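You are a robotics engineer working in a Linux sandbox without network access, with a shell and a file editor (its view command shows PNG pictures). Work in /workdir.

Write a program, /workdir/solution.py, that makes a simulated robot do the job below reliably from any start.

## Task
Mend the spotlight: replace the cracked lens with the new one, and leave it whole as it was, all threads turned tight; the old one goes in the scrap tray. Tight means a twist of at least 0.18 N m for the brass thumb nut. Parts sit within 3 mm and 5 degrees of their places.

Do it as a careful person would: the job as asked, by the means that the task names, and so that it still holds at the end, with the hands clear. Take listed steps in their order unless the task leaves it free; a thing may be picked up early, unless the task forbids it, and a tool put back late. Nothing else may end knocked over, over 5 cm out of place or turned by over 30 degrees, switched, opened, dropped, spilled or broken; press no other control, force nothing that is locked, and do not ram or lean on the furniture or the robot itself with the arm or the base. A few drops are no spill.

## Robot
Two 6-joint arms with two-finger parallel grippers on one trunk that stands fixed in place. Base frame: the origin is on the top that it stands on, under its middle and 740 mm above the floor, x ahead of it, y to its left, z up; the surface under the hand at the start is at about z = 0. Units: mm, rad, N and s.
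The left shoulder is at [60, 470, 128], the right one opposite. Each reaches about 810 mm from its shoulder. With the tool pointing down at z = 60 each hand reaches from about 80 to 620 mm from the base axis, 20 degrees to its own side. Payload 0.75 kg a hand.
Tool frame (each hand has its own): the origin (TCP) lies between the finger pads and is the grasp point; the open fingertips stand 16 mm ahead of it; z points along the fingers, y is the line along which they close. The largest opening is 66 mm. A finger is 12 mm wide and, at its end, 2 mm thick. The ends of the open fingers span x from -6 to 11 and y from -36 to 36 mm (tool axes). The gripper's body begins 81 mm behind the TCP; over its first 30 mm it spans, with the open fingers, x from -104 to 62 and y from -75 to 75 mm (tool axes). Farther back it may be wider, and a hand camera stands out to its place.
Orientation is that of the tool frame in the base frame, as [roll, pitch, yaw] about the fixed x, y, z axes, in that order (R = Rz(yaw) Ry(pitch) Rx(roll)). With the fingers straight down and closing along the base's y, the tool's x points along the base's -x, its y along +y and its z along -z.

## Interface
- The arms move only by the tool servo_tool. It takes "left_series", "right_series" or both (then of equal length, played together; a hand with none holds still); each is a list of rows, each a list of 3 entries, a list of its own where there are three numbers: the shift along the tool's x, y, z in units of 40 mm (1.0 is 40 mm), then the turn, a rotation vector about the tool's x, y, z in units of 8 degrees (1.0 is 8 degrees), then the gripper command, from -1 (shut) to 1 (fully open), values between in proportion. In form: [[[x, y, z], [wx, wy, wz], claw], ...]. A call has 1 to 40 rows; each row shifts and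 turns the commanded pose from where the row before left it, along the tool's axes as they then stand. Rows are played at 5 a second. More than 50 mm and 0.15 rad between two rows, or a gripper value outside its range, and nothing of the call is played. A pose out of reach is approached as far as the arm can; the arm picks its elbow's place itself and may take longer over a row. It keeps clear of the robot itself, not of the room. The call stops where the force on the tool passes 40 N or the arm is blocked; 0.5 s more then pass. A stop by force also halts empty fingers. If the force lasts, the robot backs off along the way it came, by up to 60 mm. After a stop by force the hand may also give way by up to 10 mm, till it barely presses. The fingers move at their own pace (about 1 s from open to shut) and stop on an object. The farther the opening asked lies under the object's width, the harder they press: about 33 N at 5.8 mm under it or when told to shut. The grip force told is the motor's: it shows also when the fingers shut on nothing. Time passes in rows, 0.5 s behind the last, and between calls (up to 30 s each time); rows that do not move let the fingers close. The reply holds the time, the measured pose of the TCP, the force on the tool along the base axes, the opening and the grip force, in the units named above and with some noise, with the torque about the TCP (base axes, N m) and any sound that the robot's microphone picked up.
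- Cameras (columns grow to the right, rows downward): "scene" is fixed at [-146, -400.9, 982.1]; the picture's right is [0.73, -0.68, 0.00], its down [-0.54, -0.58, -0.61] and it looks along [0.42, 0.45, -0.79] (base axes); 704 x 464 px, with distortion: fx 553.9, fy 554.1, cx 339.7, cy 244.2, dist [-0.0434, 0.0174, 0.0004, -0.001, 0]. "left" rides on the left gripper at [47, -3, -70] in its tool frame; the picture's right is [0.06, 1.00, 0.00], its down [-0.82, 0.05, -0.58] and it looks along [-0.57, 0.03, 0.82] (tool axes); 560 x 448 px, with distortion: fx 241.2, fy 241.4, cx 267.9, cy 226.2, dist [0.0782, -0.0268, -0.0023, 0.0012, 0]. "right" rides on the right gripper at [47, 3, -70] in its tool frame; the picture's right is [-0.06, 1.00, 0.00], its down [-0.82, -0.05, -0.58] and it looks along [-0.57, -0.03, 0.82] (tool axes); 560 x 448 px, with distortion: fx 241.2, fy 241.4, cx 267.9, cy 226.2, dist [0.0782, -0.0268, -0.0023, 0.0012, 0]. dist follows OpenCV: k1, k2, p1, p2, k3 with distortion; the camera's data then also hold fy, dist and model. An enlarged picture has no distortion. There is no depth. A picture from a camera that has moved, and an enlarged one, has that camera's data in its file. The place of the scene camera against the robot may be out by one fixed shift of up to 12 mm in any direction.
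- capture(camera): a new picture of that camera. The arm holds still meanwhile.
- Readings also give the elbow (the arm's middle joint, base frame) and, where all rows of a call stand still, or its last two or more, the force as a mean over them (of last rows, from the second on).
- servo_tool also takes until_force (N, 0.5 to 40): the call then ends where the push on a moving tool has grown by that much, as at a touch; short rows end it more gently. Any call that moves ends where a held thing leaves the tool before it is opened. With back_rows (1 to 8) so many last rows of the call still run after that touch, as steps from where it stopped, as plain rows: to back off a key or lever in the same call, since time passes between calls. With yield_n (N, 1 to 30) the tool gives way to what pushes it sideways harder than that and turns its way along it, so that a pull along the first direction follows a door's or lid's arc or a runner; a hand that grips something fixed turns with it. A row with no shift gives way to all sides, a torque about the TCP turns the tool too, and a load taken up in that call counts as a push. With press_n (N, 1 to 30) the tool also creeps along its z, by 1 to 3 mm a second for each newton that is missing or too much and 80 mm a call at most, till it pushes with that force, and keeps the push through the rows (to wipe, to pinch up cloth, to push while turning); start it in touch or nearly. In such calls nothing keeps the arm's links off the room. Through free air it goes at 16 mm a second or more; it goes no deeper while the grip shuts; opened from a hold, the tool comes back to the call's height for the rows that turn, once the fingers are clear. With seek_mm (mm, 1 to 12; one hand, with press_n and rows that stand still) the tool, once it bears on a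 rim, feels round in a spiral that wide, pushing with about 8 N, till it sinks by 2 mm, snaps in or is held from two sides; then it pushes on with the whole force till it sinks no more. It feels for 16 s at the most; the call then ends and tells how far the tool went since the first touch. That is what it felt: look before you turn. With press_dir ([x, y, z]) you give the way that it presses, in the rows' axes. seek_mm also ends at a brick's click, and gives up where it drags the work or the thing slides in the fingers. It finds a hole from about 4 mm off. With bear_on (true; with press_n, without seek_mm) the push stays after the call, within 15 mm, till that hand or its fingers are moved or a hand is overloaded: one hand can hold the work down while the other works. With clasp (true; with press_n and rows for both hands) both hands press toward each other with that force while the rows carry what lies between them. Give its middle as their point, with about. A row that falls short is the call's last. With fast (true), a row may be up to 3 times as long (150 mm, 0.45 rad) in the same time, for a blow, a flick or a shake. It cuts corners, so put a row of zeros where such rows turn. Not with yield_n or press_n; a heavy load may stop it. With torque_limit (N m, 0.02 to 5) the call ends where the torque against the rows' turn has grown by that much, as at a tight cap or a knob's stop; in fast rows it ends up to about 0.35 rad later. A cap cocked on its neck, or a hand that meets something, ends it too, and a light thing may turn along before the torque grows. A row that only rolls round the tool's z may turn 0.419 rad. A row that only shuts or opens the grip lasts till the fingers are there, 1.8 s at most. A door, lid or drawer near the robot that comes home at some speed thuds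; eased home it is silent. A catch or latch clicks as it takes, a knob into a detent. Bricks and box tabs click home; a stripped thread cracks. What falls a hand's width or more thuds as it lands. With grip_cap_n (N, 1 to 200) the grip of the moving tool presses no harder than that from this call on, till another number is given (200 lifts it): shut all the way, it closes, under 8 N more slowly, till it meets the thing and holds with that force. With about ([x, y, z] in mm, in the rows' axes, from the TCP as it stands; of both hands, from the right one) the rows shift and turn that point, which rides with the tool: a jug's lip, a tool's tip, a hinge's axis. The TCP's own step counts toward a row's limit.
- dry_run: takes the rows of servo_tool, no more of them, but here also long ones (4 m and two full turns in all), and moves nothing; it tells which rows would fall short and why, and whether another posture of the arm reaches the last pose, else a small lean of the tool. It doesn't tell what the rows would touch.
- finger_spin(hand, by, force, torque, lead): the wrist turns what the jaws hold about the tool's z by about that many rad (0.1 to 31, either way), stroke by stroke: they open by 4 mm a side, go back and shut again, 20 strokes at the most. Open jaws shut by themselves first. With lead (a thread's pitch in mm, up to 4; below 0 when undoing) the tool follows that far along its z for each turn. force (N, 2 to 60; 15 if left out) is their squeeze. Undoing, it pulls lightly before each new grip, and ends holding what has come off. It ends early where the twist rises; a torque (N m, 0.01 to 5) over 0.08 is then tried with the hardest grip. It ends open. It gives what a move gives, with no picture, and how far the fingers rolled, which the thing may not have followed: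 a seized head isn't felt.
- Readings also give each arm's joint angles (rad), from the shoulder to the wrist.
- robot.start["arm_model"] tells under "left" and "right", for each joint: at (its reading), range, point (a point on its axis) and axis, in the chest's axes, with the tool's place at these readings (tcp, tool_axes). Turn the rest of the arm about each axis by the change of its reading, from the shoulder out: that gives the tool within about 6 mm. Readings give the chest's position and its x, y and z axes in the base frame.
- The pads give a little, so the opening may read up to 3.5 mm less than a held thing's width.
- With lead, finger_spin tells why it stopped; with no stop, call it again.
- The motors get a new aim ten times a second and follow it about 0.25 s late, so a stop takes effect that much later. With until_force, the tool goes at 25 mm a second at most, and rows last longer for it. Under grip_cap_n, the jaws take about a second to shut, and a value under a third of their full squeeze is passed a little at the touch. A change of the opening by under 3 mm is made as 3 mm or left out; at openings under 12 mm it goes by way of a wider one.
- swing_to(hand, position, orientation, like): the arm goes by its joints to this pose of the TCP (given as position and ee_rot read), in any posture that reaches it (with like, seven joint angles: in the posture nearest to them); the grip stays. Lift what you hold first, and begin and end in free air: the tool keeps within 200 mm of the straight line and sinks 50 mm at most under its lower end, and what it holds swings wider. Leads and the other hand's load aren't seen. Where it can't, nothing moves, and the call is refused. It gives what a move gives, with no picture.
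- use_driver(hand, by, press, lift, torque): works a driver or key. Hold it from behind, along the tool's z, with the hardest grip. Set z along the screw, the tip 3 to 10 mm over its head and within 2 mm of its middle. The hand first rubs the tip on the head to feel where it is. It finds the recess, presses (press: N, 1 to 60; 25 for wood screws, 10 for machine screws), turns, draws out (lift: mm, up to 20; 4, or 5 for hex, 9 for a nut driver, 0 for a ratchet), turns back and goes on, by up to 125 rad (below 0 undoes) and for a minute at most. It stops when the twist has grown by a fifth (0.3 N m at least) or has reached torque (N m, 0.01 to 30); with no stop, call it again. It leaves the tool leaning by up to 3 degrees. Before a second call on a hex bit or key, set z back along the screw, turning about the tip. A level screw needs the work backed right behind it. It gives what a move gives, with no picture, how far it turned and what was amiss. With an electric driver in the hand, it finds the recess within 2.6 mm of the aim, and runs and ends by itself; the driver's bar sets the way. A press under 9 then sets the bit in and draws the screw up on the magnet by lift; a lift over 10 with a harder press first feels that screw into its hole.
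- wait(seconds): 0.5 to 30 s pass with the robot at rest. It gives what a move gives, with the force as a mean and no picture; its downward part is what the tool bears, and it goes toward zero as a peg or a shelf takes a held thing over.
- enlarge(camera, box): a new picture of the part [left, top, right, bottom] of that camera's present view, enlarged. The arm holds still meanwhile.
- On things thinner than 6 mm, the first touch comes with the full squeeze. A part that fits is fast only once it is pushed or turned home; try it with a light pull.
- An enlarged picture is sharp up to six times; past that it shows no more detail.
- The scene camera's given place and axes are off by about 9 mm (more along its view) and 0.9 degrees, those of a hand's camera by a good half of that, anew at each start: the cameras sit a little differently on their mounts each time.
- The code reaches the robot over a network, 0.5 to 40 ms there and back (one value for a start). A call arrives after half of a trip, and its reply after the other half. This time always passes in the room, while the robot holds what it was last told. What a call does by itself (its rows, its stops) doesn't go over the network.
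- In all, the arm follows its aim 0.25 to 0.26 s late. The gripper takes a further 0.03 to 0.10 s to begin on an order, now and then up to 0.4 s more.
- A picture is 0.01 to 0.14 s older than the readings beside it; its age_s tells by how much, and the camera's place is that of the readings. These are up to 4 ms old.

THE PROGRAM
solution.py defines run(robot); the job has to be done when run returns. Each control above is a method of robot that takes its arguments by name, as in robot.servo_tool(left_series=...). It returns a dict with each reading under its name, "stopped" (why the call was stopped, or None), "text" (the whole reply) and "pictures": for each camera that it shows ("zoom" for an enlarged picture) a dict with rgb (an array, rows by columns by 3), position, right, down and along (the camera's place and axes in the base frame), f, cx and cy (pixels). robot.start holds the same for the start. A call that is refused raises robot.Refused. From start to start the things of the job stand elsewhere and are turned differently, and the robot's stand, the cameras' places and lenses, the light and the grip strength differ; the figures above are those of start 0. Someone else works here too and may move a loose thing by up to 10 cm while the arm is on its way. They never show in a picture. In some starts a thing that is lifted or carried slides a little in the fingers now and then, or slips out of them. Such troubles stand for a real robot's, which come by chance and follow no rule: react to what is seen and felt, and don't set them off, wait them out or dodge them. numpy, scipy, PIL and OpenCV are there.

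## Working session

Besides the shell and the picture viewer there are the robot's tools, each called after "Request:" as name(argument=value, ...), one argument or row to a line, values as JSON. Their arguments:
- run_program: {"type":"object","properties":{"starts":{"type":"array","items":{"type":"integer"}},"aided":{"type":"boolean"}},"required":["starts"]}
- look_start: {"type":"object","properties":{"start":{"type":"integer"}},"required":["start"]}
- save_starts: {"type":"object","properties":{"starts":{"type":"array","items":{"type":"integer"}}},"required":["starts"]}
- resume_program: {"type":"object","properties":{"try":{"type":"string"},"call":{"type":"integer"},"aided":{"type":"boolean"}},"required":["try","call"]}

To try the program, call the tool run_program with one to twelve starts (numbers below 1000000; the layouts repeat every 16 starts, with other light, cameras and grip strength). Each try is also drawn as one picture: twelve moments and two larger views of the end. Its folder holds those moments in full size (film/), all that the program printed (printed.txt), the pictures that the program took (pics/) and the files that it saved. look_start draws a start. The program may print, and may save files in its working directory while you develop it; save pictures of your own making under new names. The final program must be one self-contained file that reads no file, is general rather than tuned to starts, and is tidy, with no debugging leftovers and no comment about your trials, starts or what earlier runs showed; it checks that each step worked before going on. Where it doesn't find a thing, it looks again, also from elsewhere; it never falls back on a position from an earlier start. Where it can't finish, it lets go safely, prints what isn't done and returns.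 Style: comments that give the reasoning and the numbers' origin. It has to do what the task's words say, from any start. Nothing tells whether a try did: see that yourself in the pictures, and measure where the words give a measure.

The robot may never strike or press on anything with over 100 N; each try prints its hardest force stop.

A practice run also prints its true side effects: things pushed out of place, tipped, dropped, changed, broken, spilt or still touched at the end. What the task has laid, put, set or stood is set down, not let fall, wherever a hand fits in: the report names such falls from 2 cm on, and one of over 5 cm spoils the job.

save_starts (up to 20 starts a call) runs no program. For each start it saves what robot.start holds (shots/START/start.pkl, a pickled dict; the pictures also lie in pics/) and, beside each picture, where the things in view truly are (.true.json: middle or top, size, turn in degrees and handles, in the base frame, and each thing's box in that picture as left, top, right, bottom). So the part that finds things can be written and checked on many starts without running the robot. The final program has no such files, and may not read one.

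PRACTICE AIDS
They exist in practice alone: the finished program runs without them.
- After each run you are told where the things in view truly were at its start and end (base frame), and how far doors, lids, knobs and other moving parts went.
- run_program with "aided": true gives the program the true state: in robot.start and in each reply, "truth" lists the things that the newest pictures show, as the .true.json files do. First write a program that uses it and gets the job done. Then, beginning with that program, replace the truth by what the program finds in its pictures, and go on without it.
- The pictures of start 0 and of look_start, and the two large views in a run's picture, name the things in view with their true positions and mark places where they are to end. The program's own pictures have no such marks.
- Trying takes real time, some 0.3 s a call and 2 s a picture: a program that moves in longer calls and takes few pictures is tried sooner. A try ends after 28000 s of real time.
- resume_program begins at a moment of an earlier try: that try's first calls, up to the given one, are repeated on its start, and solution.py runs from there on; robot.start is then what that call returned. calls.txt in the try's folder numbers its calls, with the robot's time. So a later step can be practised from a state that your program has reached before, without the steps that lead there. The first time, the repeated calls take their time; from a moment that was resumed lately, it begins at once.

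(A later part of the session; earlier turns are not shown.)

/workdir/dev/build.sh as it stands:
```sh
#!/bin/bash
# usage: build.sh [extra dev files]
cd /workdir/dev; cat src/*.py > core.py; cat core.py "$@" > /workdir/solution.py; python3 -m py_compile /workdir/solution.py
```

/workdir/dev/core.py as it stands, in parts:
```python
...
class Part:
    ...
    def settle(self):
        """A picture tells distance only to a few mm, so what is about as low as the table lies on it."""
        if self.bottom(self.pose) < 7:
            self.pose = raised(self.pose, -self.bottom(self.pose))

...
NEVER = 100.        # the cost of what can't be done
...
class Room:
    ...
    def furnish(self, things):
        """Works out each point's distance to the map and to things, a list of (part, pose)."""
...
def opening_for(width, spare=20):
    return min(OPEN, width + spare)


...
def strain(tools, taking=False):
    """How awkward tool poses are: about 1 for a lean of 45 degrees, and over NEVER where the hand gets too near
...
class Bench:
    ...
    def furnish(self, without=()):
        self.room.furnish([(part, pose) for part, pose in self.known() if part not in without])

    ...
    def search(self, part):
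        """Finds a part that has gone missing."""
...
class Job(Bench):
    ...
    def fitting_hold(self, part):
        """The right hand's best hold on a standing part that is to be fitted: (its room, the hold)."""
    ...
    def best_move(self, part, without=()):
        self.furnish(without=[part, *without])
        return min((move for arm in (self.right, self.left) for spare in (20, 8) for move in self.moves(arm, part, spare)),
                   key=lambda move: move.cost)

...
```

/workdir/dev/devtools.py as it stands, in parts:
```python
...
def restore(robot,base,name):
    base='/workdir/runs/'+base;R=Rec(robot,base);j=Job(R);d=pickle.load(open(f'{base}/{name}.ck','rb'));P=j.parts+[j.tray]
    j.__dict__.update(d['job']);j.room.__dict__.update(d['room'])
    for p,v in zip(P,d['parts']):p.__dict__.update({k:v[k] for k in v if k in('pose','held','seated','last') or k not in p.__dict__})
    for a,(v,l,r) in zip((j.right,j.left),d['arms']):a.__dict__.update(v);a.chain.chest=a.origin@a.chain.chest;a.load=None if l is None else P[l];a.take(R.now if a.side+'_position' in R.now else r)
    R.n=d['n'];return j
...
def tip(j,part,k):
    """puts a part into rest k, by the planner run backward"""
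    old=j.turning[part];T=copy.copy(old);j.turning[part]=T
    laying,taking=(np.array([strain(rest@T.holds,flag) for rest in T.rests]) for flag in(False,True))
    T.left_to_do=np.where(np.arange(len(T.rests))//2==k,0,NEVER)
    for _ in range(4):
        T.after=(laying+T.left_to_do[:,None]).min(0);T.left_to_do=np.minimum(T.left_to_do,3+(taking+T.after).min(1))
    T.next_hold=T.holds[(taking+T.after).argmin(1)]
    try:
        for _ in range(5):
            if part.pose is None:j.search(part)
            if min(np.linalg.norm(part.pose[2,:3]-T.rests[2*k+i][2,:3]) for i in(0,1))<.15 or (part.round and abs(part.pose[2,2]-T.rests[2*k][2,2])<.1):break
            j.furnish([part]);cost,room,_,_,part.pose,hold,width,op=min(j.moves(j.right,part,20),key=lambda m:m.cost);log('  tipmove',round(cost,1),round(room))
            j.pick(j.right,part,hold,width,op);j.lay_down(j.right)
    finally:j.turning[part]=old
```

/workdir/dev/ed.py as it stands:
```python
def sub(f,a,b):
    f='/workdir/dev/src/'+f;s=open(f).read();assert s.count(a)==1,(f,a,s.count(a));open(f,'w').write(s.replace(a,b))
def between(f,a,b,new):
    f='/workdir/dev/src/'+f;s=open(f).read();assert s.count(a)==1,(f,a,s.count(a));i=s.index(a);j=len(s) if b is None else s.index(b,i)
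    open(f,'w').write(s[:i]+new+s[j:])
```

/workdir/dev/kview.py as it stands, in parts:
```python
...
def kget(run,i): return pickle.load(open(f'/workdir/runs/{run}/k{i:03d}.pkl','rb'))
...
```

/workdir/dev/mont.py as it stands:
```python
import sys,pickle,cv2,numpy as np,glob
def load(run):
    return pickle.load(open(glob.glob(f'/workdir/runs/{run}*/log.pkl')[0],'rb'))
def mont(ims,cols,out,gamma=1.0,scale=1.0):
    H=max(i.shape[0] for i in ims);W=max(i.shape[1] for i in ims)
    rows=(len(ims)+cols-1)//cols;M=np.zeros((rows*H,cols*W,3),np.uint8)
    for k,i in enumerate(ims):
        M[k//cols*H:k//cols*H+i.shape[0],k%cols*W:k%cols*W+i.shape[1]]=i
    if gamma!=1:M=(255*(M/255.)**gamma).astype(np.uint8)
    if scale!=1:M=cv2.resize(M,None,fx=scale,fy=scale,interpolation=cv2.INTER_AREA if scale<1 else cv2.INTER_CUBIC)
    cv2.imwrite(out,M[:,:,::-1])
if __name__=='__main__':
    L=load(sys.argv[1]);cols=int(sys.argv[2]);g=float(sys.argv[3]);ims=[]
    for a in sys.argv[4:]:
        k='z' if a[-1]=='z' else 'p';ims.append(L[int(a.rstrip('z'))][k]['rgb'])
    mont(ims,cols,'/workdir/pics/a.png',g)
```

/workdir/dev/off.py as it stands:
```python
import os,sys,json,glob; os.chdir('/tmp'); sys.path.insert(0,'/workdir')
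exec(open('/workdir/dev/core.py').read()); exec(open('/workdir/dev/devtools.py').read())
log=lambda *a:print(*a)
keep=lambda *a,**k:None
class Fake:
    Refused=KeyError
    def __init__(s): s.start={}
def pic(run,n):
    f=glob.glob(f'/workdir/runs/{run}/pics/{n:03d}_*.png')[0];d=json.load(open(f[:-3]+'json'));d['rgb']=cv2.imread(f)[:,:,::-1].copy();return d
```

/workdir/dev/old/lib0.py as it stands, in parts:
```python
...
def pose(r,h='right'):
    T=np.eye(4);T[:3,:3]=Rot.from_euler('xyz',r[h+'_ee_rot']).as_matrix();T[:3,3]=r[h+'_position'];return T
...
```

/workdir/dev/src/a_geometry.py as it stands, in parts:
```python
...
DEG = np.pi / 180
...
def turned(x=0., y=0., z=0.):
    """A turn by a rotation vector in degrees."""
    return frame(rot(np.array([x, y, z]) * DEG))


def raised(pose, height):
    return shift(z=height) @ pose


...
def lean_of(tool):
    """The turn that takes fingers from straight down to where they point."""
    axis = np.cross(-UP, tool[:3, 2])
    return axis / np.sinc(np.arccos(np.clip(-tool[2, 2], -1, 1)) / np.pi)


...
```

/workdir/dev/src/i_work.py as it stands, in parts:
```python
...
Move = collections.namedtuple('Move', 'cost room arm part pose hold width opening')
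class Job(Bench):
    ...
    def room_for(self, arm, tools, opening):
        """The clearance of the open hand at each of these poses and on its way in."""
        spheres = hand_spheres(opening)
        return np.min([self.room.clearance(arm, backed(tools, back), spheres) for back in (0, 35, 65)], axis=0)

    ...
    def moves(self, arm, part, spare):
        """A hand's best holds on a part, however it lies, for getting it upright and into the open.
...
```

```bash
cd /workdir/dev && cat > t50.py <<'EOF'
exec(open('/workdir/dev/off.py').read())
sys.path.insert(0,'/workdir/dev');import kview,time,re
def last_ck(run,call):
    n=None
    for l in open(f'/workdir/runs/{run}/log.txt'):
        m=re.search(r'CHECKPOINT (\w+) call (\d+)',l)
        if m and int(m[2])<call:n=m[1]
    return n
def show(m): print(None if m is None else (m.part.name,m.arm.side,round(m.cost,1),round(m.room,1),m.width,m.opening,lean_of(m.pose@m.hold)[:2]/DEG))
for run,k,name in (('034_start88',85,'left nut'),('034_start86',44,'cracked lens')):
    d=kview.kget(run,k);j=restore(Fake(),run,last_ck(run,d['call']));p=[p for p in j.parts if p.name==name][0]
    p.pose=d['things'][0][1];p.seated=False;p.settle()
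    t=time.time();show(j.best_move(p));print(time.time()-t)
run='034_start91';j=restore(Fake(),run,last_ck(run,569));p=j.retainer
ks=[int(m[1]) for l in open(f'/workdir/runs/{run}/log.txt') for m in [re.search(r'\[ 577 .*pic (\d+)',l)] if m]
p.pose=kview.kget(run,ks[0])['things'][0][1];p.settle();print(p.pose[:3,3],j.fitting_hold(p)[0]);show(j.best_move(p))
EOF
python3 t50.py
```

```text
('left nut', 'right', np.float64(8.1), np.float64(9.9), np.int64(17), np.int64(37), array([0.01, 0.03]))
0.7146742343902588
('cracked lens', 'right', np.float64(8.0), np.float64(-2.0), np.int64(52), 66.0, array([ 8.82, -4.85]))
0.4517049789428711
  grip retainer room -6 roll 1.26 lean 0
[ 227.15 -433.91    0.15] -5.975445197042646
('retainer', 'right', np.float64(0.4), np.float64(31.7), np.float64(55.5), 66.0, array([8.81, 4.86]))
```

```bash
cd /workdir/dev && cat > e11.py <<'EOF'
from ed import *
between('i_work.py','    def moves(self, arm, part, spare):','    def freeing_move','''    def moves(self, arm, part, tight):
        """A hand's best holds on a part, however it lies, for getting it upright and into the open.
        Where it is tight the fingers open only 4 mm a side, and the map is taken at its finest:
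        its cells make things up to 3 mm larger than they are."""
        ways, (spare, least) = self.turning[part], (8, -3) if tight else (20, 0)
        for turn in range(0, 180, 15) if part.round else (0,):
            pose = part.pose @ turned(z=turn)
            tools, room = pose @ ways.holds, np.zeros(len(ways.holds))
            for width in set(ways.widths):
                room[ways.widths == width] = self.room_for(arm, tools[ways.widths == width], opening_for(width, spare))
            costs = strain(raised(tools, 1.5), True) + ways.after + np.maximum(0, 22 - room) / 5
            costs += 3 * (room <= 0) + NEVER * (room <= least)
            best = costs.argmin()
            # The right hand has the first choice, as the left one must bring the part over afterward.
            yield Move(costs[best] + 2 * (arm is self.left) + 2 * tight, room[best], arm, part, pose,
                       ways.holds[best], ways.widths[best], opening_for(ways.widths[best], spare))

    def best_move(self, part, without=()):
        self.furnish(without=[part, *without])
        return min((move for arm in (self.right, self.left) for tight in (False, True)
                    for move in self.moves(arm, part, tight)), key=lambda move: move.cost)

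''')
EOF
python3 e11.py; sed -i 's/j.moves(j.right,part,20)/j.moves(j.right,part,False)/' devtools.py; ./build.sh devtools.py y5.py; python3 t50.py
```

```text
('left nut', 'right', np.float64(8.1), np.float64(9.9), np.int64(17), np.int64(37), array([0.01, 0.03]))
0.8456342220306396
('cracked lens', 'right', np.float64(9.8), np.float64(0.0), np.int64(52), np.int64(60), array([-9.85, 17.47]))
0.3729574680328369
  grip retainer room -6 roll 1.26 lean 0
[ 227.15 -433.91    0.15] -5.975445197042646
('retainer', 'right', np.float64(0.4), np.float64(31.7), np.float64(55.5), 66.0, array([8.81, 4.86]))
```

Request:
run_program(
  starts=[86,88,90,91,93,94,96,97,98,99,100,101],
  aided=true,
)

```text
start 86: the program ran to its end; ended at 888 s after 576 calls; force stops 0; side effects: none; picture: runs/037_start86/film.png
truly, at the start (base frame, mm): new lens middle [175.0, -58.0, 9.0], turned 95.0 degrees; lens retainer middle [290.0, -80.0, 137.0], turned -90.0 degrees; light shade middle [290.0, -80.0, 174.0], turned -90.0 degrees; brass thumb nut middle [290.0, -20.0, 160.0], turned -90.0 degrees; brass thumb nut middle [290.0, -140.0, 160.0], turned -90.0 degrees; cracked lens middle [290.0, -80.0, 134.0], turned -90.0 degrees; scrap tray top [377.0, -350.0, 4.0], turned -95.0 degrees; scrap tray middle [377.0, -350.0, 15.0], turned -95.0 degrees; stopwatch middle [160.0, 340.0, 9.0], turned -78.0 degrees
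truly, at the end (base frame, mm): new lens middle [290.0, -81.0, 134.0], turned -100.0 degrees; lens retainer middle [290.0, -81.0, 137.0], turned -89.0 degrees; light shade middle [290.0, -80.0, 174.0], turned -90.0 degrees; brass thumb nut middle [290.0, -20.0, 161.0], turned 134.0 degrees; brass thumb nut middle [290.0, -140.0, 161.0], turned 33.0 degrees; cracked lens middle [378.0, -349.0, 13.0], turned -74.0 degrees; scrap tray top [377.0, -350.0, 4.0], turned -95.0 degrees; scrap tray middle [377.0, -350.0, 15.0], turned -95.0 degrees; stopwatch middle [160.0, 340.0, 9.0], turned -78.0 degrees
Trying again: the right nut has left the fingers.
Trying again: the right nut has left the fingers.
The spotlight is mended.

start 88: the program ran to its end; ended at 428 s after 252 calls; force stops 0; side effects: none; picture: runs/037_start88/film.png
truly, at the start (base frame, mm): new lens middle [286.0, 87.0, 9.0], turned -161.0 degrees; lens retainer middle [290.0, -80.0, 137.0], turned -90.0 degrees; light shade middle [290.0, -80.0, 174.0], turned -90.0 degrees; brass thumb nut middle [290.0, -20.0, 160.0], turned -90.0 degrees; brass thumb nut middle [290.0, -140.0, 160.0], turned -90.0 degrees; cracked lens middle [290.0, -80.0, 134.0], turned -90.0 degrees; scrap tray top [387.0, -330.0, 4.0], turned -74.0 degrees; scrap tray middle [387.0, -330.0, 15.0], turned -74.0 degrees; stopwatch middle [160.0, 340.0, 9.0], turned -78.0 degrees; leaflet middle [564.0, 208.0, 133.0], turned -96.0 degrees
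truly, at the end (base frame, mm): new lens middle [185.0, -246.0, 9.0], turned 139.0 degrees; lens retainer middle [290.0, -80.0, 137.0], turned -90.0 degrees; light shade middle [290.0, -80.0, 174.0], turned -90.0 degrees; brass thumb nut middle [290.0, -20.0, 160.0], turned -90.0 degrees; brass thumb nut middle [205.0, -467.0, 12.0], turned -46.0 degrees; cracked lens middle [290.0, -80.0, 134.0], turned -90.0 degrees; scrap tray top [387.0, -330.0, 4.0], turned -74.0 degrees; scrap tray middle [387.0, -330.0, 15.0], turned -74.0 degrees; stopwatch middle [160.0, 340.0, 9.0], turned -78.0 degrees; leaflet middle [564.0, 208.0, 133.0], turned -96.0 degrees
Trying again: the right hand has no free way.
Trying again: the right hand has no free way.
Trying again: the right nut has left the fingers.
Trying again: neither hand can get at the right nut.
Trying again: neither hand can get at the right nut.
Stopped: the right nut is nowhere to be seen. Not done: take the right nut off; take the left nut off; take the shade off; take the retainer off; put the cracked lens in the scrap tray; put the new lens in its place; put the retainer in its place; put the shade in its place; put the right nut on and tighten it; put the left nut on and tighten it

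start 90: the program ran to its end; ended at 1044 s after 654 calls; force stops 0; side effects: none; picture: runs/037_start90/film.png
truly, at the start (base frame, mm): new lens middle [432.0, 71.0, 9.0], turned -49.0 degrees; lens retainer middle [290.0, -80.0, 137.0], turned -90.0 degrees; light shade middle [290.0, -80.0, 174.0], turned -90.0 degrees; brass thumb nut middle [290.0, -20.0, 160.0], turned -90.0 degrees; brass thumb nut middle [290.0, -140.0, 160.0], turned -90.0 degrees; cracked lens middle [290.0, -80.0, 134.0], turned -90.0 degrees; scrap tray top [461.0, -279.0, 4.0], turned -67.0 degrees; stopwatch middle [160.0, 340.0, 9.0], turned -78.0 degrees; scrap tray middle [461.0, -279.0, 15.0], turned -67.0 degrees
truly, at the end (base frame, mm): new lens middle [289.0, -80.0, 134.0], turned -108.0 degrees; lens retainer middle [289.0, -81.0, 137.0], turned -90.0 degrees; light shade middle [290.0, -80.0, 174.0], turned -90.0 degrees; brass thumb nut middle [290.0, -20.0, 161.0], turned 72.0 degrees; brass thumb nut middle [290.0, -140.0, 161.0], turned 157.0 degrees; cracked lens middle [458.0, -280.0, 13.0], turned -91.0 degrees; scrap tray top [461.0, -279.0, 4.0], turned -67.0 degrees; scrap tray middle [461.0, -279.0, 15.0], turned -67.0 degrees; stopwatch middle [160.0, 340.0, 9.0], turned -78.0 degrees
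Trying again: the new lens has left the fingers.
Trying again: the new lens finds no footing there.
The spotlight is mended.

start 91: the program ran to its end; ended at 957 s after 540 calls; force stops 0; side effects: none; picture: runs/037_start91/film.png
truly, at the start (base frame, mm): new lens middle [288.0, 76.0, 9.0], turned 167.0 degrees; lens retainer middle [290.0, -80.0, 137.0], turned -90.0 degrees; light shade middle [290.0, -80.0, 174.0], turned -90.0 degrees; brass thumb nut middle [290.0, -20.0, 160.0], turned -90.0 degrees; brass thumb nut middle [290.0, -140.0, 160.0], turned -90.0 degrees; cracked lens middle [290.0, -80.0, 134.0], turned -90.0 degrees; scrap tray top [320.0, -293.0, 4.0], turned -98.0 degrees; scrap tray middle [320.0, -293.0, 15.0], turned -98.0 degrees; leaflet middle [542.0, 238.0, 133.0], turned -85.0 degrees
truly, at the end (base frame, mm): new lens middle [146.0, 23.0, 9.0], turned -28.0 degrees; lens retainer middle [290.0, -404.0, 73.0], turned 75.0 degrees; light shade middle [143.0, -145.0, 26.0], turned -16.0 degrees; brass thumb nut middle [183.0, -326.0, 9.0], turned 154.0 degrees; brass thumb nut middle [194.0, -263.0, 9.0], turned 145.0 degrees; cracked lens middle [290.0, -80.0, 134.0], turned -90.0 degrees; scrap tray top [337.0, -316.0, 4.0], turned -109.0 degrees; scrap tray middle [337.0, -316.0, 15.0], turned -109.0 degrees; leaflet middle [542.0, 238.0, 133.0], turned -85.0 degrees
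Trying again: the retainer has left the fingers.
Trying again: the retainer is not where it was.
Trying again: the retainer is not where it was.
Trying again: the retainer is not where it was.
Trying again: the retainer is not where it was.
Trying again: the retainer has left the fingers.
Trying again: the retainer has left the fingers.
Trying again: the fingers missed the retainer.
Trying again: the retainer has left the fingers.
Trying again: the retainer has swung round in the fingers.
Stopped: the retainer has swung round in the fingers. Not done: take the retainer off; put the cracked lens in the scrap tray; put the new lens in its place; put the retainer in its place; put the shade in its place; put the right nut on and tighten it; put the left nut on and tighten it

start 93: the program ran to its end; ended at 376 s after 248 calls; force stops 0; side effects: none; picture: runs/037_start93/film.png
truly, at the start (base frame, mm): new lens middle [238.0, 46.0, 9.0], turned -156.0 degrees; lens retainer middle [290.0, -80.0, 137.0], turned -90.0 degrees; light shade middle [290.0, -80.0, 174.0], turned -90.0 degrees; brass thumb nut middle [290.0, -20.0, 160.0], turned -90.0 degrees; brass thumb nut middle [290.0, -140.0, 160.0], turned -90.0 degrees; cracked lens middle [290.0, -80.0, 134.0], turned -90.0 degrees; scrap tray top [355.0, -311.0, 4.0], turned -123.0 degrees; scrap tray middle [355.0, -311.0, 15.0], turned -123.0 degrees; leaflet middle [508.0, 306.0, 133.0], turned -89.0 degrees; stopwatch middle [160.0, 340.0, 9.0], turned -78.0 degrees
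truly, at the end (base frame, mm): new lens middle [238.0, 46.0, 9.0], turned -156.0 degrees; lens retainer middle [290.0, -80.0, 137.0], turned -90.0 degrees; light shade middle [289.0, -81.0, 174.0], turned -90.0 degrees; brass thumb nut middle [234.0, -86.0, 11.0], turned 20.0 degrees; brass thumb nut middle [213.0, -262.0, 9.0], turned 150.0 degrees; cracked lens middle [290.0, -80.0, 134.0], turned -90.0 degrees; scrap tray top [355.0, -311.0, 4.0], turned -123.0 degrees; scrap tray middle [355.0, -311.0, 15.0], turned -123.0 degrees; leaflet middle [508.0, 306.0, 133.0], turned -89.0 degrees; stopwatch middle [160.0, 340.0, 9.0], turned -78.0 degrees
Trying again: the left nut has left the fingers.
Trying again: neither hand can get at the left nut.
Trying again: neither hand can get at the left nut.
Trying again: neither hand can get at the left nut.
Trying again: neither hand can get at the left nut.
Trying again: neither hand can get at the left nut.
Trying again: neither hand can get at the left nut.
Trying again: neither hand can get at the left nut.
Trying again: neither hand can get at the left nut.
Trying again: neither hand can get at the left nut.
Stopped: neither hand can get at the left nut. Not done: take the left nut off; take the shade off; take the retainer off; put the cracked lens in the scrap tray; put the new lens in its place; put the retainer in its place; put the shade in its place; put the right nut on and tighten it; put the left nut on and tighten it

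start 94: the program ran to its end; ended at 1034 s after 695 calls; force stops 0; side effects: none; picture: runs/037_start94/film.png
truly, at the start (base frame, mm): new lens middle [191.0, -4.0, 9.0], turned 142.0 degrees; lens retainer middle [290.0, -80.0, 137.0], turned -90.0 degrees; light shade middle [290.0, -80.0, 174.0], turned -90.0 degrees; brass thumb nut middle [290.0, -20.0, 160.0], turned -90.0 degrees; brass thumb nut middle [290.0, -140.0, 160.0], turned -90.0 degrees; cracked lens middle [290.0, -80.0, 134.0], turned -90.0 degrees; scrap tray top [462.0, -258.0, 4.0], turned -108.0 degrees; stopwatch middle [160.0, 340.0, 9.0], turned -78.0 degrees; scrap tray middle [462.0, -258.0, 15.0], turned -108.0 degrees; leaflet middle [517.0, 152.0, 133.0], turned -86.0 degrees
truly, at the end (base frame, mm): new lens middle [290.0, -80.0, 134.0], turned 8.0 degrees; lens retainer middle [289.0, -80.0, 137.0], turned -90.0 degrees; light shade middle [290.0, -80.0, 174.0], turned -90.0 degrees; brass thumb nut middle [290.0, -20.0, 161.0], turned 131.0 degrees; brass thumb nut middle [290.0, -140.0, 161.0], turned 122.0 degrees; cracked lens middle [464.0, -259.0, 13.0], turned -72.0 degrees; scrap tray top [462.0, -259.0, 4.0], turned -108.0 degrees; stopwatch middle [160.0, 340.0, 9.0], turned -78.0 degrees; scrap tray middle [462.0, -259.0, 15.0], turned -108.0 degrees; leaflet middle [517.0, 152.0, 133.0], turned -86.0 degrees
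Trying again: the retainer has left the fingers.
Trying again: the cracked lens has left the fingers.
Trying again: the retainer has left the fingers.
Trying again: the left nut has left the fingers.
Trying again: the left nut has left the fingers.
Trying again: the left nut has left the fingers.
The spotlight is mended.

start 96: the program ran to its end; ended at 711 s after 512 calls; force stops 0; side effects: none; picture: runs/037_start96/film.png
truly, at the start (base frame, mm): new lens middle [325.0, 163.0, 9.0], turned 29.0 degrees; lens retainer middle [240.0, -80.0, 137.0], turned -90.0 degrees; light shade middle [240.0, -80.0, 174.0], turned -90.0 degrees; brass thumb nut middle [240.0, -20.0, 160.0], turned -90.0 degrees; brass thumb nut middle [240.0, -140.0, 160.0], turned -90.0 degrees; cracked lens middle [240.0, -80.0, 134.0], turned -90.0 degrees; scrap tray top [318.0, -257.0, 4.0], turned -119.0 degrees; scrap tray middle [318.0, -257.0, 15.0], turned -119.0 degrees; leaflet middle [523.0, 193.0, 133.0], turned -87.0 degrees
truly, at the end (base frame, mm): new lens middle [121.0, 71.0, 9.0], turned -150.0 degrees; lens retainer middle [240.0, -80.0, 137.0], turned -90.0 degrees; light shade middle [239.0, -81.0, 174.0], turned -90.0 degrees; brass thumb nut middle [136.0, -380.0, 11.0], turned 81.0 degrees; brass thumb nut middle [160.0, -263.0, 9.0], turned 157.0 degrees; cracked lens middle [240.0, -80.0, 134.0], turned -90.0 degrees; scrap tray top [335.0, -266.0, 4.0], turned -108.0 degrees; scrap tray middle [335.0, -266.0, 15.0], turned -108.0 degrees; leaflet middle [523.0, 193.0, 133.0], turned -87.0 degrees; small carton middle [590.0, -340.0, 30.0], turned -84.0 degrees
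Trying again: the left nut has left the fingers.
Trying again: something keeps the fingers off the left nut.
Trying again: something keeps the fingers off the left nut.
Trying again: something keeps the fingers off the left nut.
Trying again: something keeps the fingers off the left nut.
Trying again: something keeps the fingers off the left nut.
Trying again: something keeps the fingers off the left nut.
Trying again: something keeps the fingers off the left nut.
Trying again: something keeps the fingers off the left nut.
Trying again: the fingers missed the left nut.
Stopped: the fingers missed the left nut. Not done: take the left nut off; take the shade off; take the retainer off; put the cracked lens in the scrap tray; put the new lens in its place; put the retainer in its place; put the shade in its place; put the right nut on and tighten it; put the left nut on and tighten it

start 97: the program ran to its end; ended at 936 s after 615 calls; force stops 0; side effects: none; picture: runs/037_start97/film.png
truly, at the start (base frame, mm): new lens middle [295.0, 115.0, 9.0], turned -91.0 degrees; lens retainer middle [290.0, -80.0, 137.0], turned -90.0 degrees; light shade middle [290.0, -80.0, 174.0], turned -90.0 degrees; brass thumb nut middle [290.0, -20.0, 160.0], turned -90.0 degrees; brass thumb nut middle [290.0, -140.0, 160.0], turned -90.0 degrees; cracked lens middle [290.0, -80.0, 134.0], turned -90.0 degrees; scrap tray top [466.0, -253.0, 4.0], turned -115.0 degrees; scrap tray middle [466.0, -253.0, 15.0], turned -115.0 degrees
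truly, at the end (base frame, mm): new lens middle [290.0, -79.0, 134.0], turned 29.0 degrees; lens retainer middle [291.0, -79.0, 137.0], turned -90.0 degrees; light shade middle [289.0, -79.0, 174.0], turned -90.0 degrees; brass thumb nut middle [290.0, -20.0, 161.0], turned 64.0 degrees; brass thumb nut middle [290.0, -140.0, 161.0], turned 143.0 degrees; cracked lens middle [464.0, -251.0, 13.0], turned -90.0 degrees; scrap tray top [466.0, -253.0, 4.0], turned -115.0 degrees; scrap tray middle [466.0, -253.0, 15.0], turned -115.0 degrees
Trying again: the left nut has left the fingers.
The spotlight is mended.

start 98: the program ran to its end; ended at 930 s after 588 calls; force stops 0; side effects: none; picture: runs/037_start98/film.png
truly, at the start (base frame, mm): new lens middle [154.0, -2.0, 9.0], turned 41.0 degrees; lens retainer middle [290.0, -80.0, 137.0], turned -90.0 degrees; light shade middle [290.0, -80.0, 174.0], turned -90.0 degrees; brass thumb nut middle [290.0, -20.0, 160.0], turned -90.0 degrees; brass thumb nut middle [290.0, -140.0, 160.0], turned -90.0 degrees; cracked lens middle [290.0, -80.0, 134.0], turned -90.0 degrees; scrap tray top [449.0, -336.0, 4.0], turned -99.0 degrees; scrap tray middle [449.0, -336.0, 15.0], turned -99.0 degrees; stopwatch middle [160.0, 340.0, 9.0], turned -78.0 degrees; leaflet middle [555.0, 238.0, 133.0], turned -110.0 degrees
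truly, at the end (base frame, mm): new lens middle [290.0, -81.0, 134.0], turned 162.0 degrees; lens retainer middle [290.0, -79.0, 137.0], turned -90.0 degrees; light shade middle [289.0, -79.0, 174.0], turned -90.0 degrees; brass thumb nut middle [290.0, -20.0, 161.0], turned 120.0 degrees; brass thumb nut middle [290.0, -140.0, 161.0], turned 118.0 degrees; cracked lens middle [449.0, -338.0, 13.0], turned -76.0 degrees; scrap tray top [449.0, -336.0, 4.0], turned -99.0 degrees; scrap tray middle [449.0, -336.0, 15.0], turned -99.0 degrees; stopwatch middle [160.0, 340.0, 9.0], turned -78.0 degrees; leaflet middle [555.0, 238.0, 133.0], turned -110.0 degrees
Trying again: the shade finds no footing there.
Trying again: the shade has left the fingers.
Trying again: the right nut has left the fingers.
The spotlight is mended.

start 99: the program ran to its end; ended at 1106 s after 676 calls; force stops 0; side effects: none; picture: runs/037_start99/film.png
truly, at the start (base frame, mm): new lens middle [144.0, -21.0, 9.0], turned -130.0 degrees; lens retainer middle [290.0, -80.0, 137.0], turned -90.0 degrees; light shade middle [290.0, -80.0, 174.0], turned -90.0 degrees; brass thumb nut middle [290.0, -20.0, 160.0], turned -90.0 degrees; brass thumb nut middle [290.0, -140.0, 160.0], turned -90.0 degrees; cracked lens middle [290.0, -80.0, 134.0], turned -90.0 degrees; scrap tray top [247.0, -292.0, 4.0], turned -96.0 degrees; scrap tray middle [247.0, -292.0, 15.0], turned -96.0 degrees; leaflet middle [461.0, 282.0, 133.0], turned -94.0 degrees; stopwatch middle [160.0, 340.0, 9.0], turned -78.0 degrees
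truly, at the end (base frame, mm): new lens middle [291.0, -80.0, 134.0], turned 154.0 degrees; lens retainer middle [290.0, -79.0, 137.0], turned -90.0 degrees; light shade middle [289.0, -79.0, 174.0], turned -90.0 degrees; brass thumb nut middle [290.0, -20.0, 161.0], turned 122.0 degrees; brass thumb nut middle [290.0, -140.0, 161.0], turned -11.0 degrees; cracked lens middle [255.0, -274.0, 13.0], turned -74.0 degrees; scrap tray top [254.0, -275.0, 4.0], turned -103.0 degrees; scrap tray middle [254.0, -275.0, 15.0], turned -103.0 degrees; leaflet middle [461.0, 282.0, 133.0], turned -94.0 degrees; stopwatch middle [160.0, 340.0, 9.0], turned -78.0 degrees
Trying again: the retainer has left the fingers.
Trying again: the retainer has swung round in the fingers.
Trying again: the retainer has left the fingers.
Trying again: a move was stopped: stopped in row 13 (right hand): the arm was blocked (hand on something outside); the commanded pose is now the measured one.
Trying again: the retainer is not where it was.
Trying again: the retainer finds no footing there.
The spotlight is mended.

start 100: the program ran to its end; ended at 1016 s after 664 calls; force stops 0; side effects: none; picture: runs/037_start100/film.png
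truly, at the start (base frame, mm): new lens middle [168.0, 29.0, 9.0], turned 120.0 degrees; lens retainer middle [290.0, -80.0, 137.0], turned -90.0 degrees; light shade middle [290.0, -80.0, 174.0], turned -90.0 degrees; brass thumb nut middle [290.0, -20.0, 160.0], turned -90.0 degrees; brass thumb nut middle [290.0, -140.0, 160.0], turned -90.0 degrees; cracked lens middle [290.0, -80.0, 134.0], turned -90.0 degrees; scrap tray top [386.0, -383.0, 4.0], turned -103.0 degrees; leaflet middle [497.0, 292.0, 133.0], turned -110.0 degrees; stopwatch middle [160.0, 340.0, 9.0], turned -78.0 degrees; scrap tray middle [386.0, -383.0, 15.0], turned -103.0 degrees
truly, at the end (base frame, mm): new lens middle [290.0, -80.0, 134.0], turned 0.0 degrees; lens retainer middle [290.0, -81.0, 137.0], turned -89.0 degrees; light shade middle [290.0, -79.0, 174.0], turned -90.0 degrees; brass thumb nut middle [290.0, -140.0, 161.0], turned 167.0 degrees; brass thumb nut middle [290.0, -20.0, 161.0], turned 77.0 degrees; cracked lens middle [391.0, -384.0, 13.0], turned -74.0 degrees; scrap tray top [386.0, -383.0, 4.0], turned -103.0 degrees; leaflet middle [497.0, 292.0, 133.0], turned -110.0 degrees; stopwatch middle [160.0, 340.0, 9.0], turned -78.0 degrees; scrap tray middle [386.0, -383.0, 15.0], turned -103.0 degrees
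Trying again: the left nut has left the fingers.
Trying again: the left nut has left the fingers.
Trying again: the left nut finds no footing there.
Trying again: the left nut finds no footing there.
Trying again: the left nut has swung round in the fingers.
Trying again: the left nut has left the fingers.
Trying again: the right nut is not where it was.
The spotlight is mended.

start 101: the program ran to its end; ended at 723 s after 446 calls; force stops 0; side effects: none; picture: runs/037_start101/film.png
truly, at the start (base frame, mm): new lens middle [246.0, -220.0, 9.0], turned -28.0 degrees; lens retainer middle [290.0, -80.0, 137.0], turned -90.0 degrees; light shade middle [290.0, -80.0, 174.0], turned -90.0 degrees; brass thumb nut middle [290.0, -20.0, 160.0], turned -90.0 degrees; brass thumb nut middle [290.0, -140.0, 160.0], turned -90.0 degrees; cracked lens middle [290.0, -80.0, 134.0], turned -90.0 degrees; scrap tray top [490.0, -336.0, 4.0], turned -87.0 degrees; leaflet middle [449.0, 315.0, 133.0], turned -89.0 degrees; stopwatch middle [160.0, 340.0, 9.0], turned -78.0 degrees; scrap tray middle [490.0, -336.0, 15.0], turned -87.0 degrees
truly, at the end (base frame, mm): new lens middle [246.0, -220.0, 9.0], turned -28.0 degrees; lens retainer middle [290.0, -80.0, 137.0], turned -90.0 degrees; light shade middle [289.0, -81.0, 174.0], turned -90.0 degrees; brass thumb nut middle [287.0, -36.0, 164.0], turned -13.0 degrees; brass thumb nut middle [196.0, -280.0, 9.0], turned 165.0 degrees; cracked lens middle [290.0, -80.0, 134.0], turned -90.0 degrees; scrap tray top [490.0, -336.0, 4.0], turned -87.0 degrees; leaflet middle [449.0, 315.0, 133.0], turned -89.0 degrees; stopwatch middle [160.0, 340.0, 9.0], turned -78.0 degrees;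 scrap tray middle [490.0, -336.0, 15.0], turned -87.0 degrees
Trying again: the left nut has left the fingers.
Trying again: the left nut is not where it was.
Trying again: neither hand can get at the left nut.
Trying again: neither hand can get at the left nut.
Trying again: neither hand can get at the left nut.
Trying again: neither hand can get at the left nut.
Trying again: neither hand can get at the left nut.
Trying again: neither hand can get at the left nut.
Trying again: neither hand can get at the left nut.
Trying again: neither hand can get at the left nut.
Stopped: neither hand can get at the left nut. Not done: take the left nut off; take the shade off; take the retainer off; put the cracked lens in the scrap tray; put the new lens in its place; put the retainer in its place; put the shade in its place; put the right nut on and tighten it; put the left nut on and tighten it
```

```bash
cd /workdir/dev; for s in 88 96 93 101; do ./ld 037_start$s 150 | head -14; grep -h -m2 stuck ../runs/037_start$s/log.txt; done; grep -c DROP ../runs/037_*/log.txt | tr '\n' ' ' | sed 's/..\/runs\/037_start//g; s/\/log.txt//g'
```

```text
== 037_start88
44 move new lens right cost 2.6 room 11 open 66.0 tilt 0 lean [ -0. -20.]
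58 MISHAP the right hand has no free way
61 MISHAP the right hand has no free way
118 DROP right nut from [-27.48 -69.62 215.  ] -> [([-5.0, 65.0, 160.0], -90.0, 0), ([-90.0, -382.0, 12.0], -46.0, 90)]
119 MISHAP the right nut has left the fingers
127  id right nut n55 0.2/20 off[1.3, 6.1] 2nd 0.19@90 at [381, -37, 166] tilt 84 k14
130  id right nut n55 0.7/68 off[-11.1, 1.8] 2nd 0.13@90 at [222, -164, 156] tilt 2 k16
136  id right nut n50 0.28/66 off[-2.8, 1.6] 2nd 0.26@90 at [264, -159, 6] tilt 2 k18
136  id right nut n324 0.39/80 off[4.8, 3.0] 2nd 0.35@18 at [264, -180, 22] tilt 75 k19
147  id right nut n50 0.3/57 off[1.7, 1.6] 2nd 0.28@50 at [266, -156, 13] tilt 48 k20
147  id right nut n324 0.34/55 off[-1.7, 3.4] 2nd 0.31@18 at [264, -160, 13] tilt 33 k21
152  id right nut n50 0.43/55 off[0.1, 3.3] 2nd 0.43@90 at [262, -16, 14] tilt 93 k22
152  id right nut n324 0.38/31 off[-0.5, 2.9] 2nd 0.37@90 at [263, -34, 17] tilt 93 k23
[ 167  295.6]   stuck right nut -280 [535.63  58.8   12.22] 57
[ 186  321.2]   stuck right nut -280 [536.27  62.67  11.36] 37
== 037_start96
43 move new lens left cost 2.2 room 32 open 66.0 tilt 0 lean [ -0. -10.]
85 move new lens left cost 2.2 room 32 open 66.0 tilt 0 lean [ -0. -10.]
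202 DROP left nut from [-85.6  -70.29 227.39] -> [([-98.0, -287.0, 11.0], 112.0, 51), ([-76.0, -184.0, 9.0], 157.0, 0)]
203 MISHAP the left nut has left the fingers
212  id left nut n55 0.57/42 off[-6.4, 1.4] 2nd 0.18@50 at [165, -25, 160] tilt 1 k23
215  id left nut n55 0.46/58 off[-1.6, 2.7] 2nd 0.41@50 at [229, -148, 162] tilt 53 k25
221  id left nut n50 0.16/76 off[-0.1, 0.1] 2nd 0.16@50 at [200, 537, 12] tilt 51 k27
221  id left nut n324 0.55/78 off[-0.4, 1.0] 2nd 0.5@162 at [187, 480, 14] tilt 19 k28
223  id left nut n50 0.18/89 off[0.3, 1.6] 2nd 0.18@50 at [310, 536, 12] tilt 48 k29
225  id left nut n50 0.2/68 off[0.2, 1.4] 2nd 0.18@50 at [373, 537, 12] tilt 51 k30
230  id left nut n50 0.29/67 off[1.0, 0.6] 2nd 0.29@0 at [203, -10, 7] tilt 2 k31
230  id left nut n324 0.35/61 off[-2.2, 4.7] 2nd 0.33@108 at [200, -16, 17] tilt 112 k32
232  id left nut n50 0.78/74 off[-1.9, 1.6] 2nd 0.77@50 at [137, -366, 10] tilt 51 k33
== 037_start93
136 DROP left nut from [-45.21 -20.15 228.31] -> [([-46.0, -7.0, 11.0], 20.0, 51), ([-67.0, -183.0, 9.0], 150.0, 0)]
137 MISHAP the left nut has left the fingers
144  id left nut n55 0.67/59 off[2.6, 10.8] 2nd 0.3@0 at [346, -23, 167] tilt 57 k13
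147  id left nut n55 0.28/51 off[0.1, 3.6] 2nd 0.24@50 at [333, 23, 167] tilt 4 k15
153  id left nut n50 0.78/68 off[-3.5, 0.7] 2nd 0.77@50 at [225, -84, 8] tilt 49 k17
153 MISHAP neither hand can get at the left nut
164  id left nut n50 0.8/68 off[-3.3, 0.5] 2nd 0.79@50 at [225, -84, 8] tilt 50 k19
164 MISHAP neither hand can get at the left nut
241 TROUBLE neither hand can get at the left nut
[ 153  273.0]   stuck left nut -157 [224.77 -84.31  11.46] 49
[ 164  284.8]   stuck left nut -157 [225.15 -84.42  11.5 ] 50
== 037_start101
134 DROP left nut from [ -0.36  57.62 191.93] -> [([4.0, 43.0, 164.0], -13.0, 90), ([-87.0, -201.0, 9.0], 165.0, 0)]
135 MISHAP the left nut has left the fingers
142  id left nut n55 0.53/77 off[-0.1, 6.2] 2nd 0.34@50 at [327, -17, 164] tilt 56 k13
145  id left nut n55 0.48/48 off[-6.2, 5.0] 2nd 0.42@50 at [280, -38, 161] tilt 5 k15
145 move left nut left cost 12.5 room 5 open 46 tilt 174 lean [-41.55  -4.65]
187 move left nut left cost 12.5 room 5 open 46 tilt 174 lean [-41.55  -4.65]
191 MISHAP the left nut is not where it was
202  id left nut n55 0.35/55 off[-3.7, 9.4] 2nd 0.26@90 at [334, 48, 164] tilt 9 k25
205  id left nut n55 0.37/58 off[2.4, 8.6] 2nd 0.36@50 at [278, -40, 166] tilt 54 k27
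214  id left nut n50 0.22/71 off[0.8, 0.1] 2nd 0.2@90 at [249, -16, 14] tilt 90 k29
214  id left nut n324 0.3/79 off[7.9, 7.3] 2nd 0.26@18 at [248, -9, 26] tilt 97 k30
216  id left nut n50 0.37/68 off[-1.9, 3.5] 2nd 0.35@50 at [417, 172, 9] tilt 47 k31
218  id left nut n50 0.29/85 off[-0.2, 4.0] 2nd 0.27@50 at [595, -270, 11] tilt 46 k32
[ 346  603.4]   stuck left nut -280 [445.58 202.46  11.66] 51
[ 359  616.1]   stuck left nut -285 [428.53 208.68  12.55] 60
100:4 101:1 86:3 88:1 90:4 91:3 93:1 94:4 96:1 97:4 98:3 99:4 
```

```bash
cd /workdir/dev && ./ld 037_start91 150 | head -50; ./ld 037_start99 150 | head -30
```

```text
== 037_start91
46 move new lens left cost 2.6 room 20 open 66.0 tilt 0 lean [-9.66  2.59]
88 move new lens left cost 2.6 room 20 open 66.0 tilt 0 lean [-9.66  2.59]
254 DROP retainer from [  -9.54 -111.9   192.57] -> [([-13.0, -218.0, 23.0], 149.0, 6)]
255 MISHAP the retainer has left the fingers
265  id retainer n98 0.36/134 off[-11.2, 5.6] 2nd 0.29@22 at [283, -72, 139] tilt 7 k29
268  id retainer n322 0.2/204 off[0.1, 0.9] 2nd 0.19@24 at [263, -83, 138] tilt 1 k31
274  id retainer n108 0.73/309 off[-1.2, 2.5] 2nd 0.47@90 at [240, -283, 73] tilt 88 k33
274 move retainer right cost 5.2 room 32 open 66.0 tilt 88 lean [-1.8  1.7]
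278 MISHAP the retainer is not where it was
291  id retainer n108 0.32/210 off[1.0, 5.0] 2nd 0.32@90 at [227, -251, 28] tilt 88 k36
291  id retainer n2304 0.45/201 off[-2.5, 2.0] 2nd 0.38@72 at [229, -287, 78] tilt 71 k37
296  id retainer n108 0.22/116 off[-0.1, 0.4] 2nd 0.19@90 at [283, -255, 28] tilt 90 k38
296  id retainer n2304 0.39/158 off[4.0, 6.1] 2nd 0.37@72 at [263, -228, 70] tilt 66 k39
301  id retainer n108 0.4/251 off[-1.8, 2.1] 2nd 0.31@0 at [226, -256, 72] tilt 88 k40
301  id retainer n2304 0.69/245 off[1.5, 2.5] 2nd 0.5@72 at [247, -312, 78] tilt 70 k41
301 move retainer right cost 1.2 room 32 open 66.0 tilt 70 lean [ 7.78 38.76]
305 MISHAP the retainer is not where it was
399 DROP retainer from [ -20.91 -301.05  123.39] -> [([-53.0, -254.0, 25.0], 144.0, 4)]
400 MISHAP the retainer has left the fingers
413  id retainer n108 0.67/258 off[8.5, 3.4] 2nd 0.66@0 at [244, -321, 25] tilt 3 k60
413 move retainer right cost 0.8 room 20 open 66.0 tilt 3 lean [-4.67 -4.88]
431 DROP retainer from [ -10.49 -363.83   43.18] -> [([-20.0, -363.0, 22.0], 33.0, 8)]
432 MISHAP the retainer has left the fingers
445  id retainer n108 0.59/213 off[-6.2, 5.8] 2nd 0.57@0 at [269, -419, 28] tilt 93 k64
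445 move retainer right cost 7.7 room 20 open 43.0 tilt 93 lean [-27.24  36.18]
457 MISHAP the fingers missed the retainer
464 move retainer right cost 8.6 room 16 open 43.0 tilt 91 lean [-21.65  31.01]
478 # servo_tool {} time: 874.1 | stopped in row 28 (right hand): the held thing left the tool; the commanded pose is now the measured one
478 MISHAP the retainer has left the fingers
515 TROUBLE the retainer has swung round in the fingers
== 037_start99
183 DROP retainer from [ -10.03 -140.48  195.8 ] -> [([-105.0, -262.0, 34.0], 41.0, 161)]
184 MISHAP the retainer has left the fingers
192  id retainer n98 0.18/155 off[-3.4, 5.6] 2nd 0.18@0 at [273, -77, 127] tilt 2 k19
195  id retainer n322 0.32/190 off[-0.3, 4.8] 2nd 0.21@12 at [310, -75, 166] tilt 25 k21
204  id retainer n108 0.3/195 off[1.3, 0.7] 2nd 0.22@90 at [177, -351, 14] tilt 179 k23
204  id retainer n2304 0.74/221 off[-4.2, 9.0] 2nd 0.43@36 at [178, -339, 34] tilt 161 k24
204 move retainer right cost 7.4 room 17 open 66.0 tilt 161 lean [-20.16  23.96]
223 MISHAP the retainer has swung round in the fingers
232 DROP retainer from [-166.83 -269.15  223.07] -> [([-136.0, -219.0, 31.0], 21.0, 165)]
233 MISHAP the retainer has left the fingers
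242  id retainer n108 0.7/211 off[0.9, 4.6] 2nd 0.52@180 at [158, -334, 75] tilt 94 k29
242 move retainer right cost 2.2 room 32 open 66.0 tilt 94 lean [-42.09 -14.44]
244 # servo_tool {} time: 443.4 | the right wrist leant on something, up to 47 N | hardest press of base, trunk or arm so far: 47 N | stops so far: 1 
244 MISHAP a move was stopped: stopped in row 13 (right hand): the arm was blocked (hand on something outside); the commanded pose is now the measured
248 move retainer right cost 2.2 room 32 open 66.0 tilt 94 lean [-42.09 -14.44]
254 MISHAP the retainer is not where it was
264  id retainer n108 0.21/256 off[-0.5, 2.2] 2nd 0.2@180 at [155, -308, 14] tilt 178 k32
264  id retainer n2304 0.71/251 off[-3.9, 2.9] 2nd 0.68@162 at [149, -298, 31] tilt 164 k33
264 move retainer right cost 7.2 room 20 open 66.0 tilt 164 lean [-17.04  23.  ]
284 DROP retainer from [ -35.6  -388.89   95.59] -> [([-35.0, -383.0, 73.0], 90.0, 90)]
287 MISHAP the retainer finds no footing there
306 move retainer right cost 2.0 room 32 open 66.0 tilt 90 lean [ 34.64 -19.99]
334 DROP retainer from [  53.53 -422.87    1.34] -> [([55.0, -423.0, 12.0], 90.0, 0)]
```

```bash
cd /workdir/dev && python3 kview.py 037_start101 3 13n 15 25n 037_start91:33 037_start99:29 037_start91:64
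```

```text
(no output)
```

View /workdir/pics/a.png

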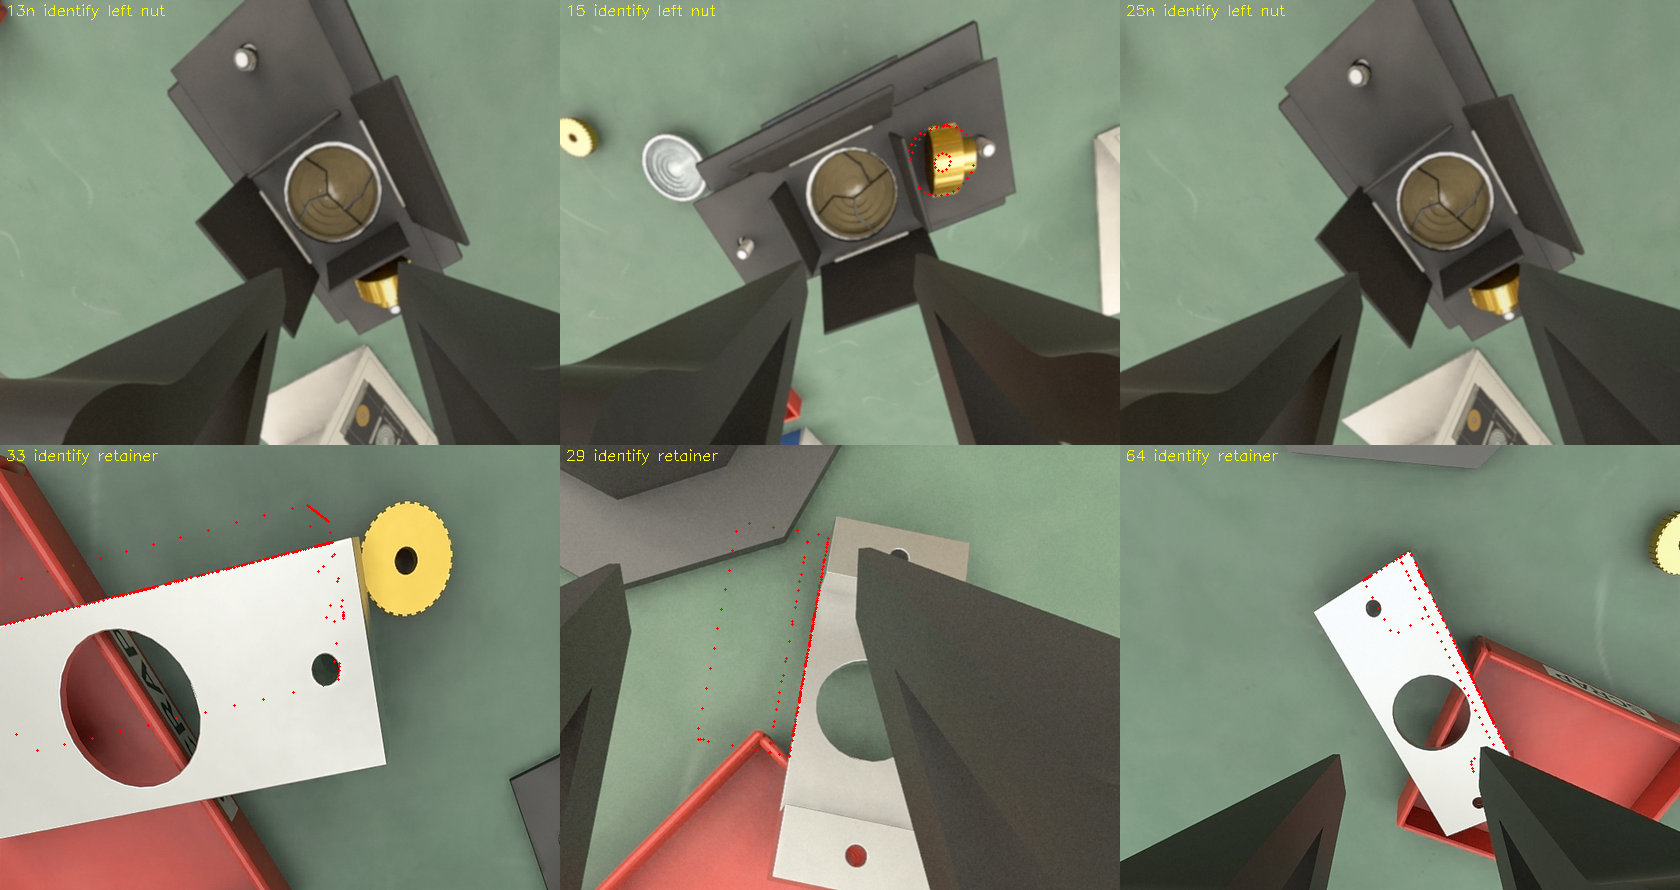

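```bash
cd /workdir/dev && grep -A16 -m1 'move left nut' ../runs/037_start96/log.txt | grep -v ' pic \|judge' | cut -c1-170; grep -B3 -A3 'wrist leant' ../runs/037_start99/log.txt | cut -c1-330; grep -B4 -m1 'no free way' ../runs/037_start88/log.txt | cut -c1-250
```

```text
[ 232  391.9]   move left nut right cost 7.3 room 7 open 46 tilt 51 lean [-15.67  15.68] pinch [ 0.  0. 14.] 26
[ 233  395.2]   travel right [  99.73 -142.07  210.49] -> [ 161.87 -339.68  106.43] roll 0.6 n 24 top 210 min 32 [32, 32, 32, 32, 32, 32, 32, 32, 32, 32, 32, 32]
[ 236  399.8]   measure left nut 0.85 14 [ 0.99  2.61 -1.32  0.96 -0.05 -0.9 ]
[ 240  405.2]   measure left nut 0.87 14 [ 1.28  1.26  0.28  0.67 -0.09 -0.78]
[ 243  408.6]   at grip [ -8.03  -5.43 -23.54   0.41   0.16  -0.57]
[ 244  409.3]       sink [ 149.05 -354.03   44.13] 0.0 [0.  1.8 2.8]
[ 245  410.0]       sink [ 148.9  -354.59   41.53] 0.0 [0.4 1.5 3.7]
[ 246  410.8]       sink [ 149.31 -354.23   38.89] 0.0 [1.3 1.8 3.5]
[ 247  411.5]       sink [ 149.69 -353.84   37.29] 0.1 [0.1 2.5 3.7]
[ 248  412.2]       sink [ 149.54 -354.1    34.56] 0.0 [1.1 1.2 2.6]
[ 249  413.0]       sink [ 150.13 -353.43   32.09] 0.0 [0.7 1.6 2.9]
[ 250  413.7]       sink [ 149.87 -353.71   31.37] 1.4 [0.2 1.4 3.5]
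[ 251  414.4]       sink [ 150.33 -353.39   29.4 ] 1.0 [1.  1.6 3.9]
[ 242  435.7]       pic 29 identify retainer
[ 242  435.7]   move retainer right cost 2.2 room 32 open 66.0 tilt 94 lean [-42.09 -14.44] pinch [ 0.   0.  19.5] 55.5
[ 243  439.9]   travel right [ 173.75 -308.33  247.1 ] -> [ 129.21 -250.13  151.32] roll -0.39 n 22 top 247 min 6 [6, 31, 32, 32, 32, 32, 32, 32, 32, 32, 32]
[ 244  443.4]   # servo_tool {} time: 443.4 | the right wrist leant on something, up to 47 N | hardest press of base, trunk or arm so far: 47 N | stops so far: 1 | stopped in row 13 (right hand): the arm was blocked (hand on something outside); the commanded pose is now the measured one
[ 244  443.4] MISHAP a move was stopped: stopped in row 13 (right hand): the arm was blocked (hand on something outside); the commanded pose is now the measured one
[ 248  446.1]   move retainer right cost 2.2 room 32 open 66.0 tilt 94 lean [-42.09 -14.44] pinch [ 0.   0.  19.5] 55.5
[ 249  447.2]   rise first -13 -5
[  56   85.4]   shut new lens 50.6 [282.76  84.59  16.83]
[  57   86.9]   place for new lens [ 190. -245.    0.] tilt 0 lean [-17.41 -10.18] clear 25 cost 51
[  57   86.9]   rise first -42 -12
[  58   89.3]   travel right [283.28  80.21  65.48] -> [ 186.72 -239.28   56.92] roll -0.68 n 56 top 230 min -2 [5, 5, 25, 32, 32, 32, 32, 27, 27, 32, 32, 32, 32, 32, 32, 32, 32, 32, 32, 32, 32, 32, 32, 32, 32, 32, 32, 32]
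[  58   89.3] MISHAP the right hand has no free way
```

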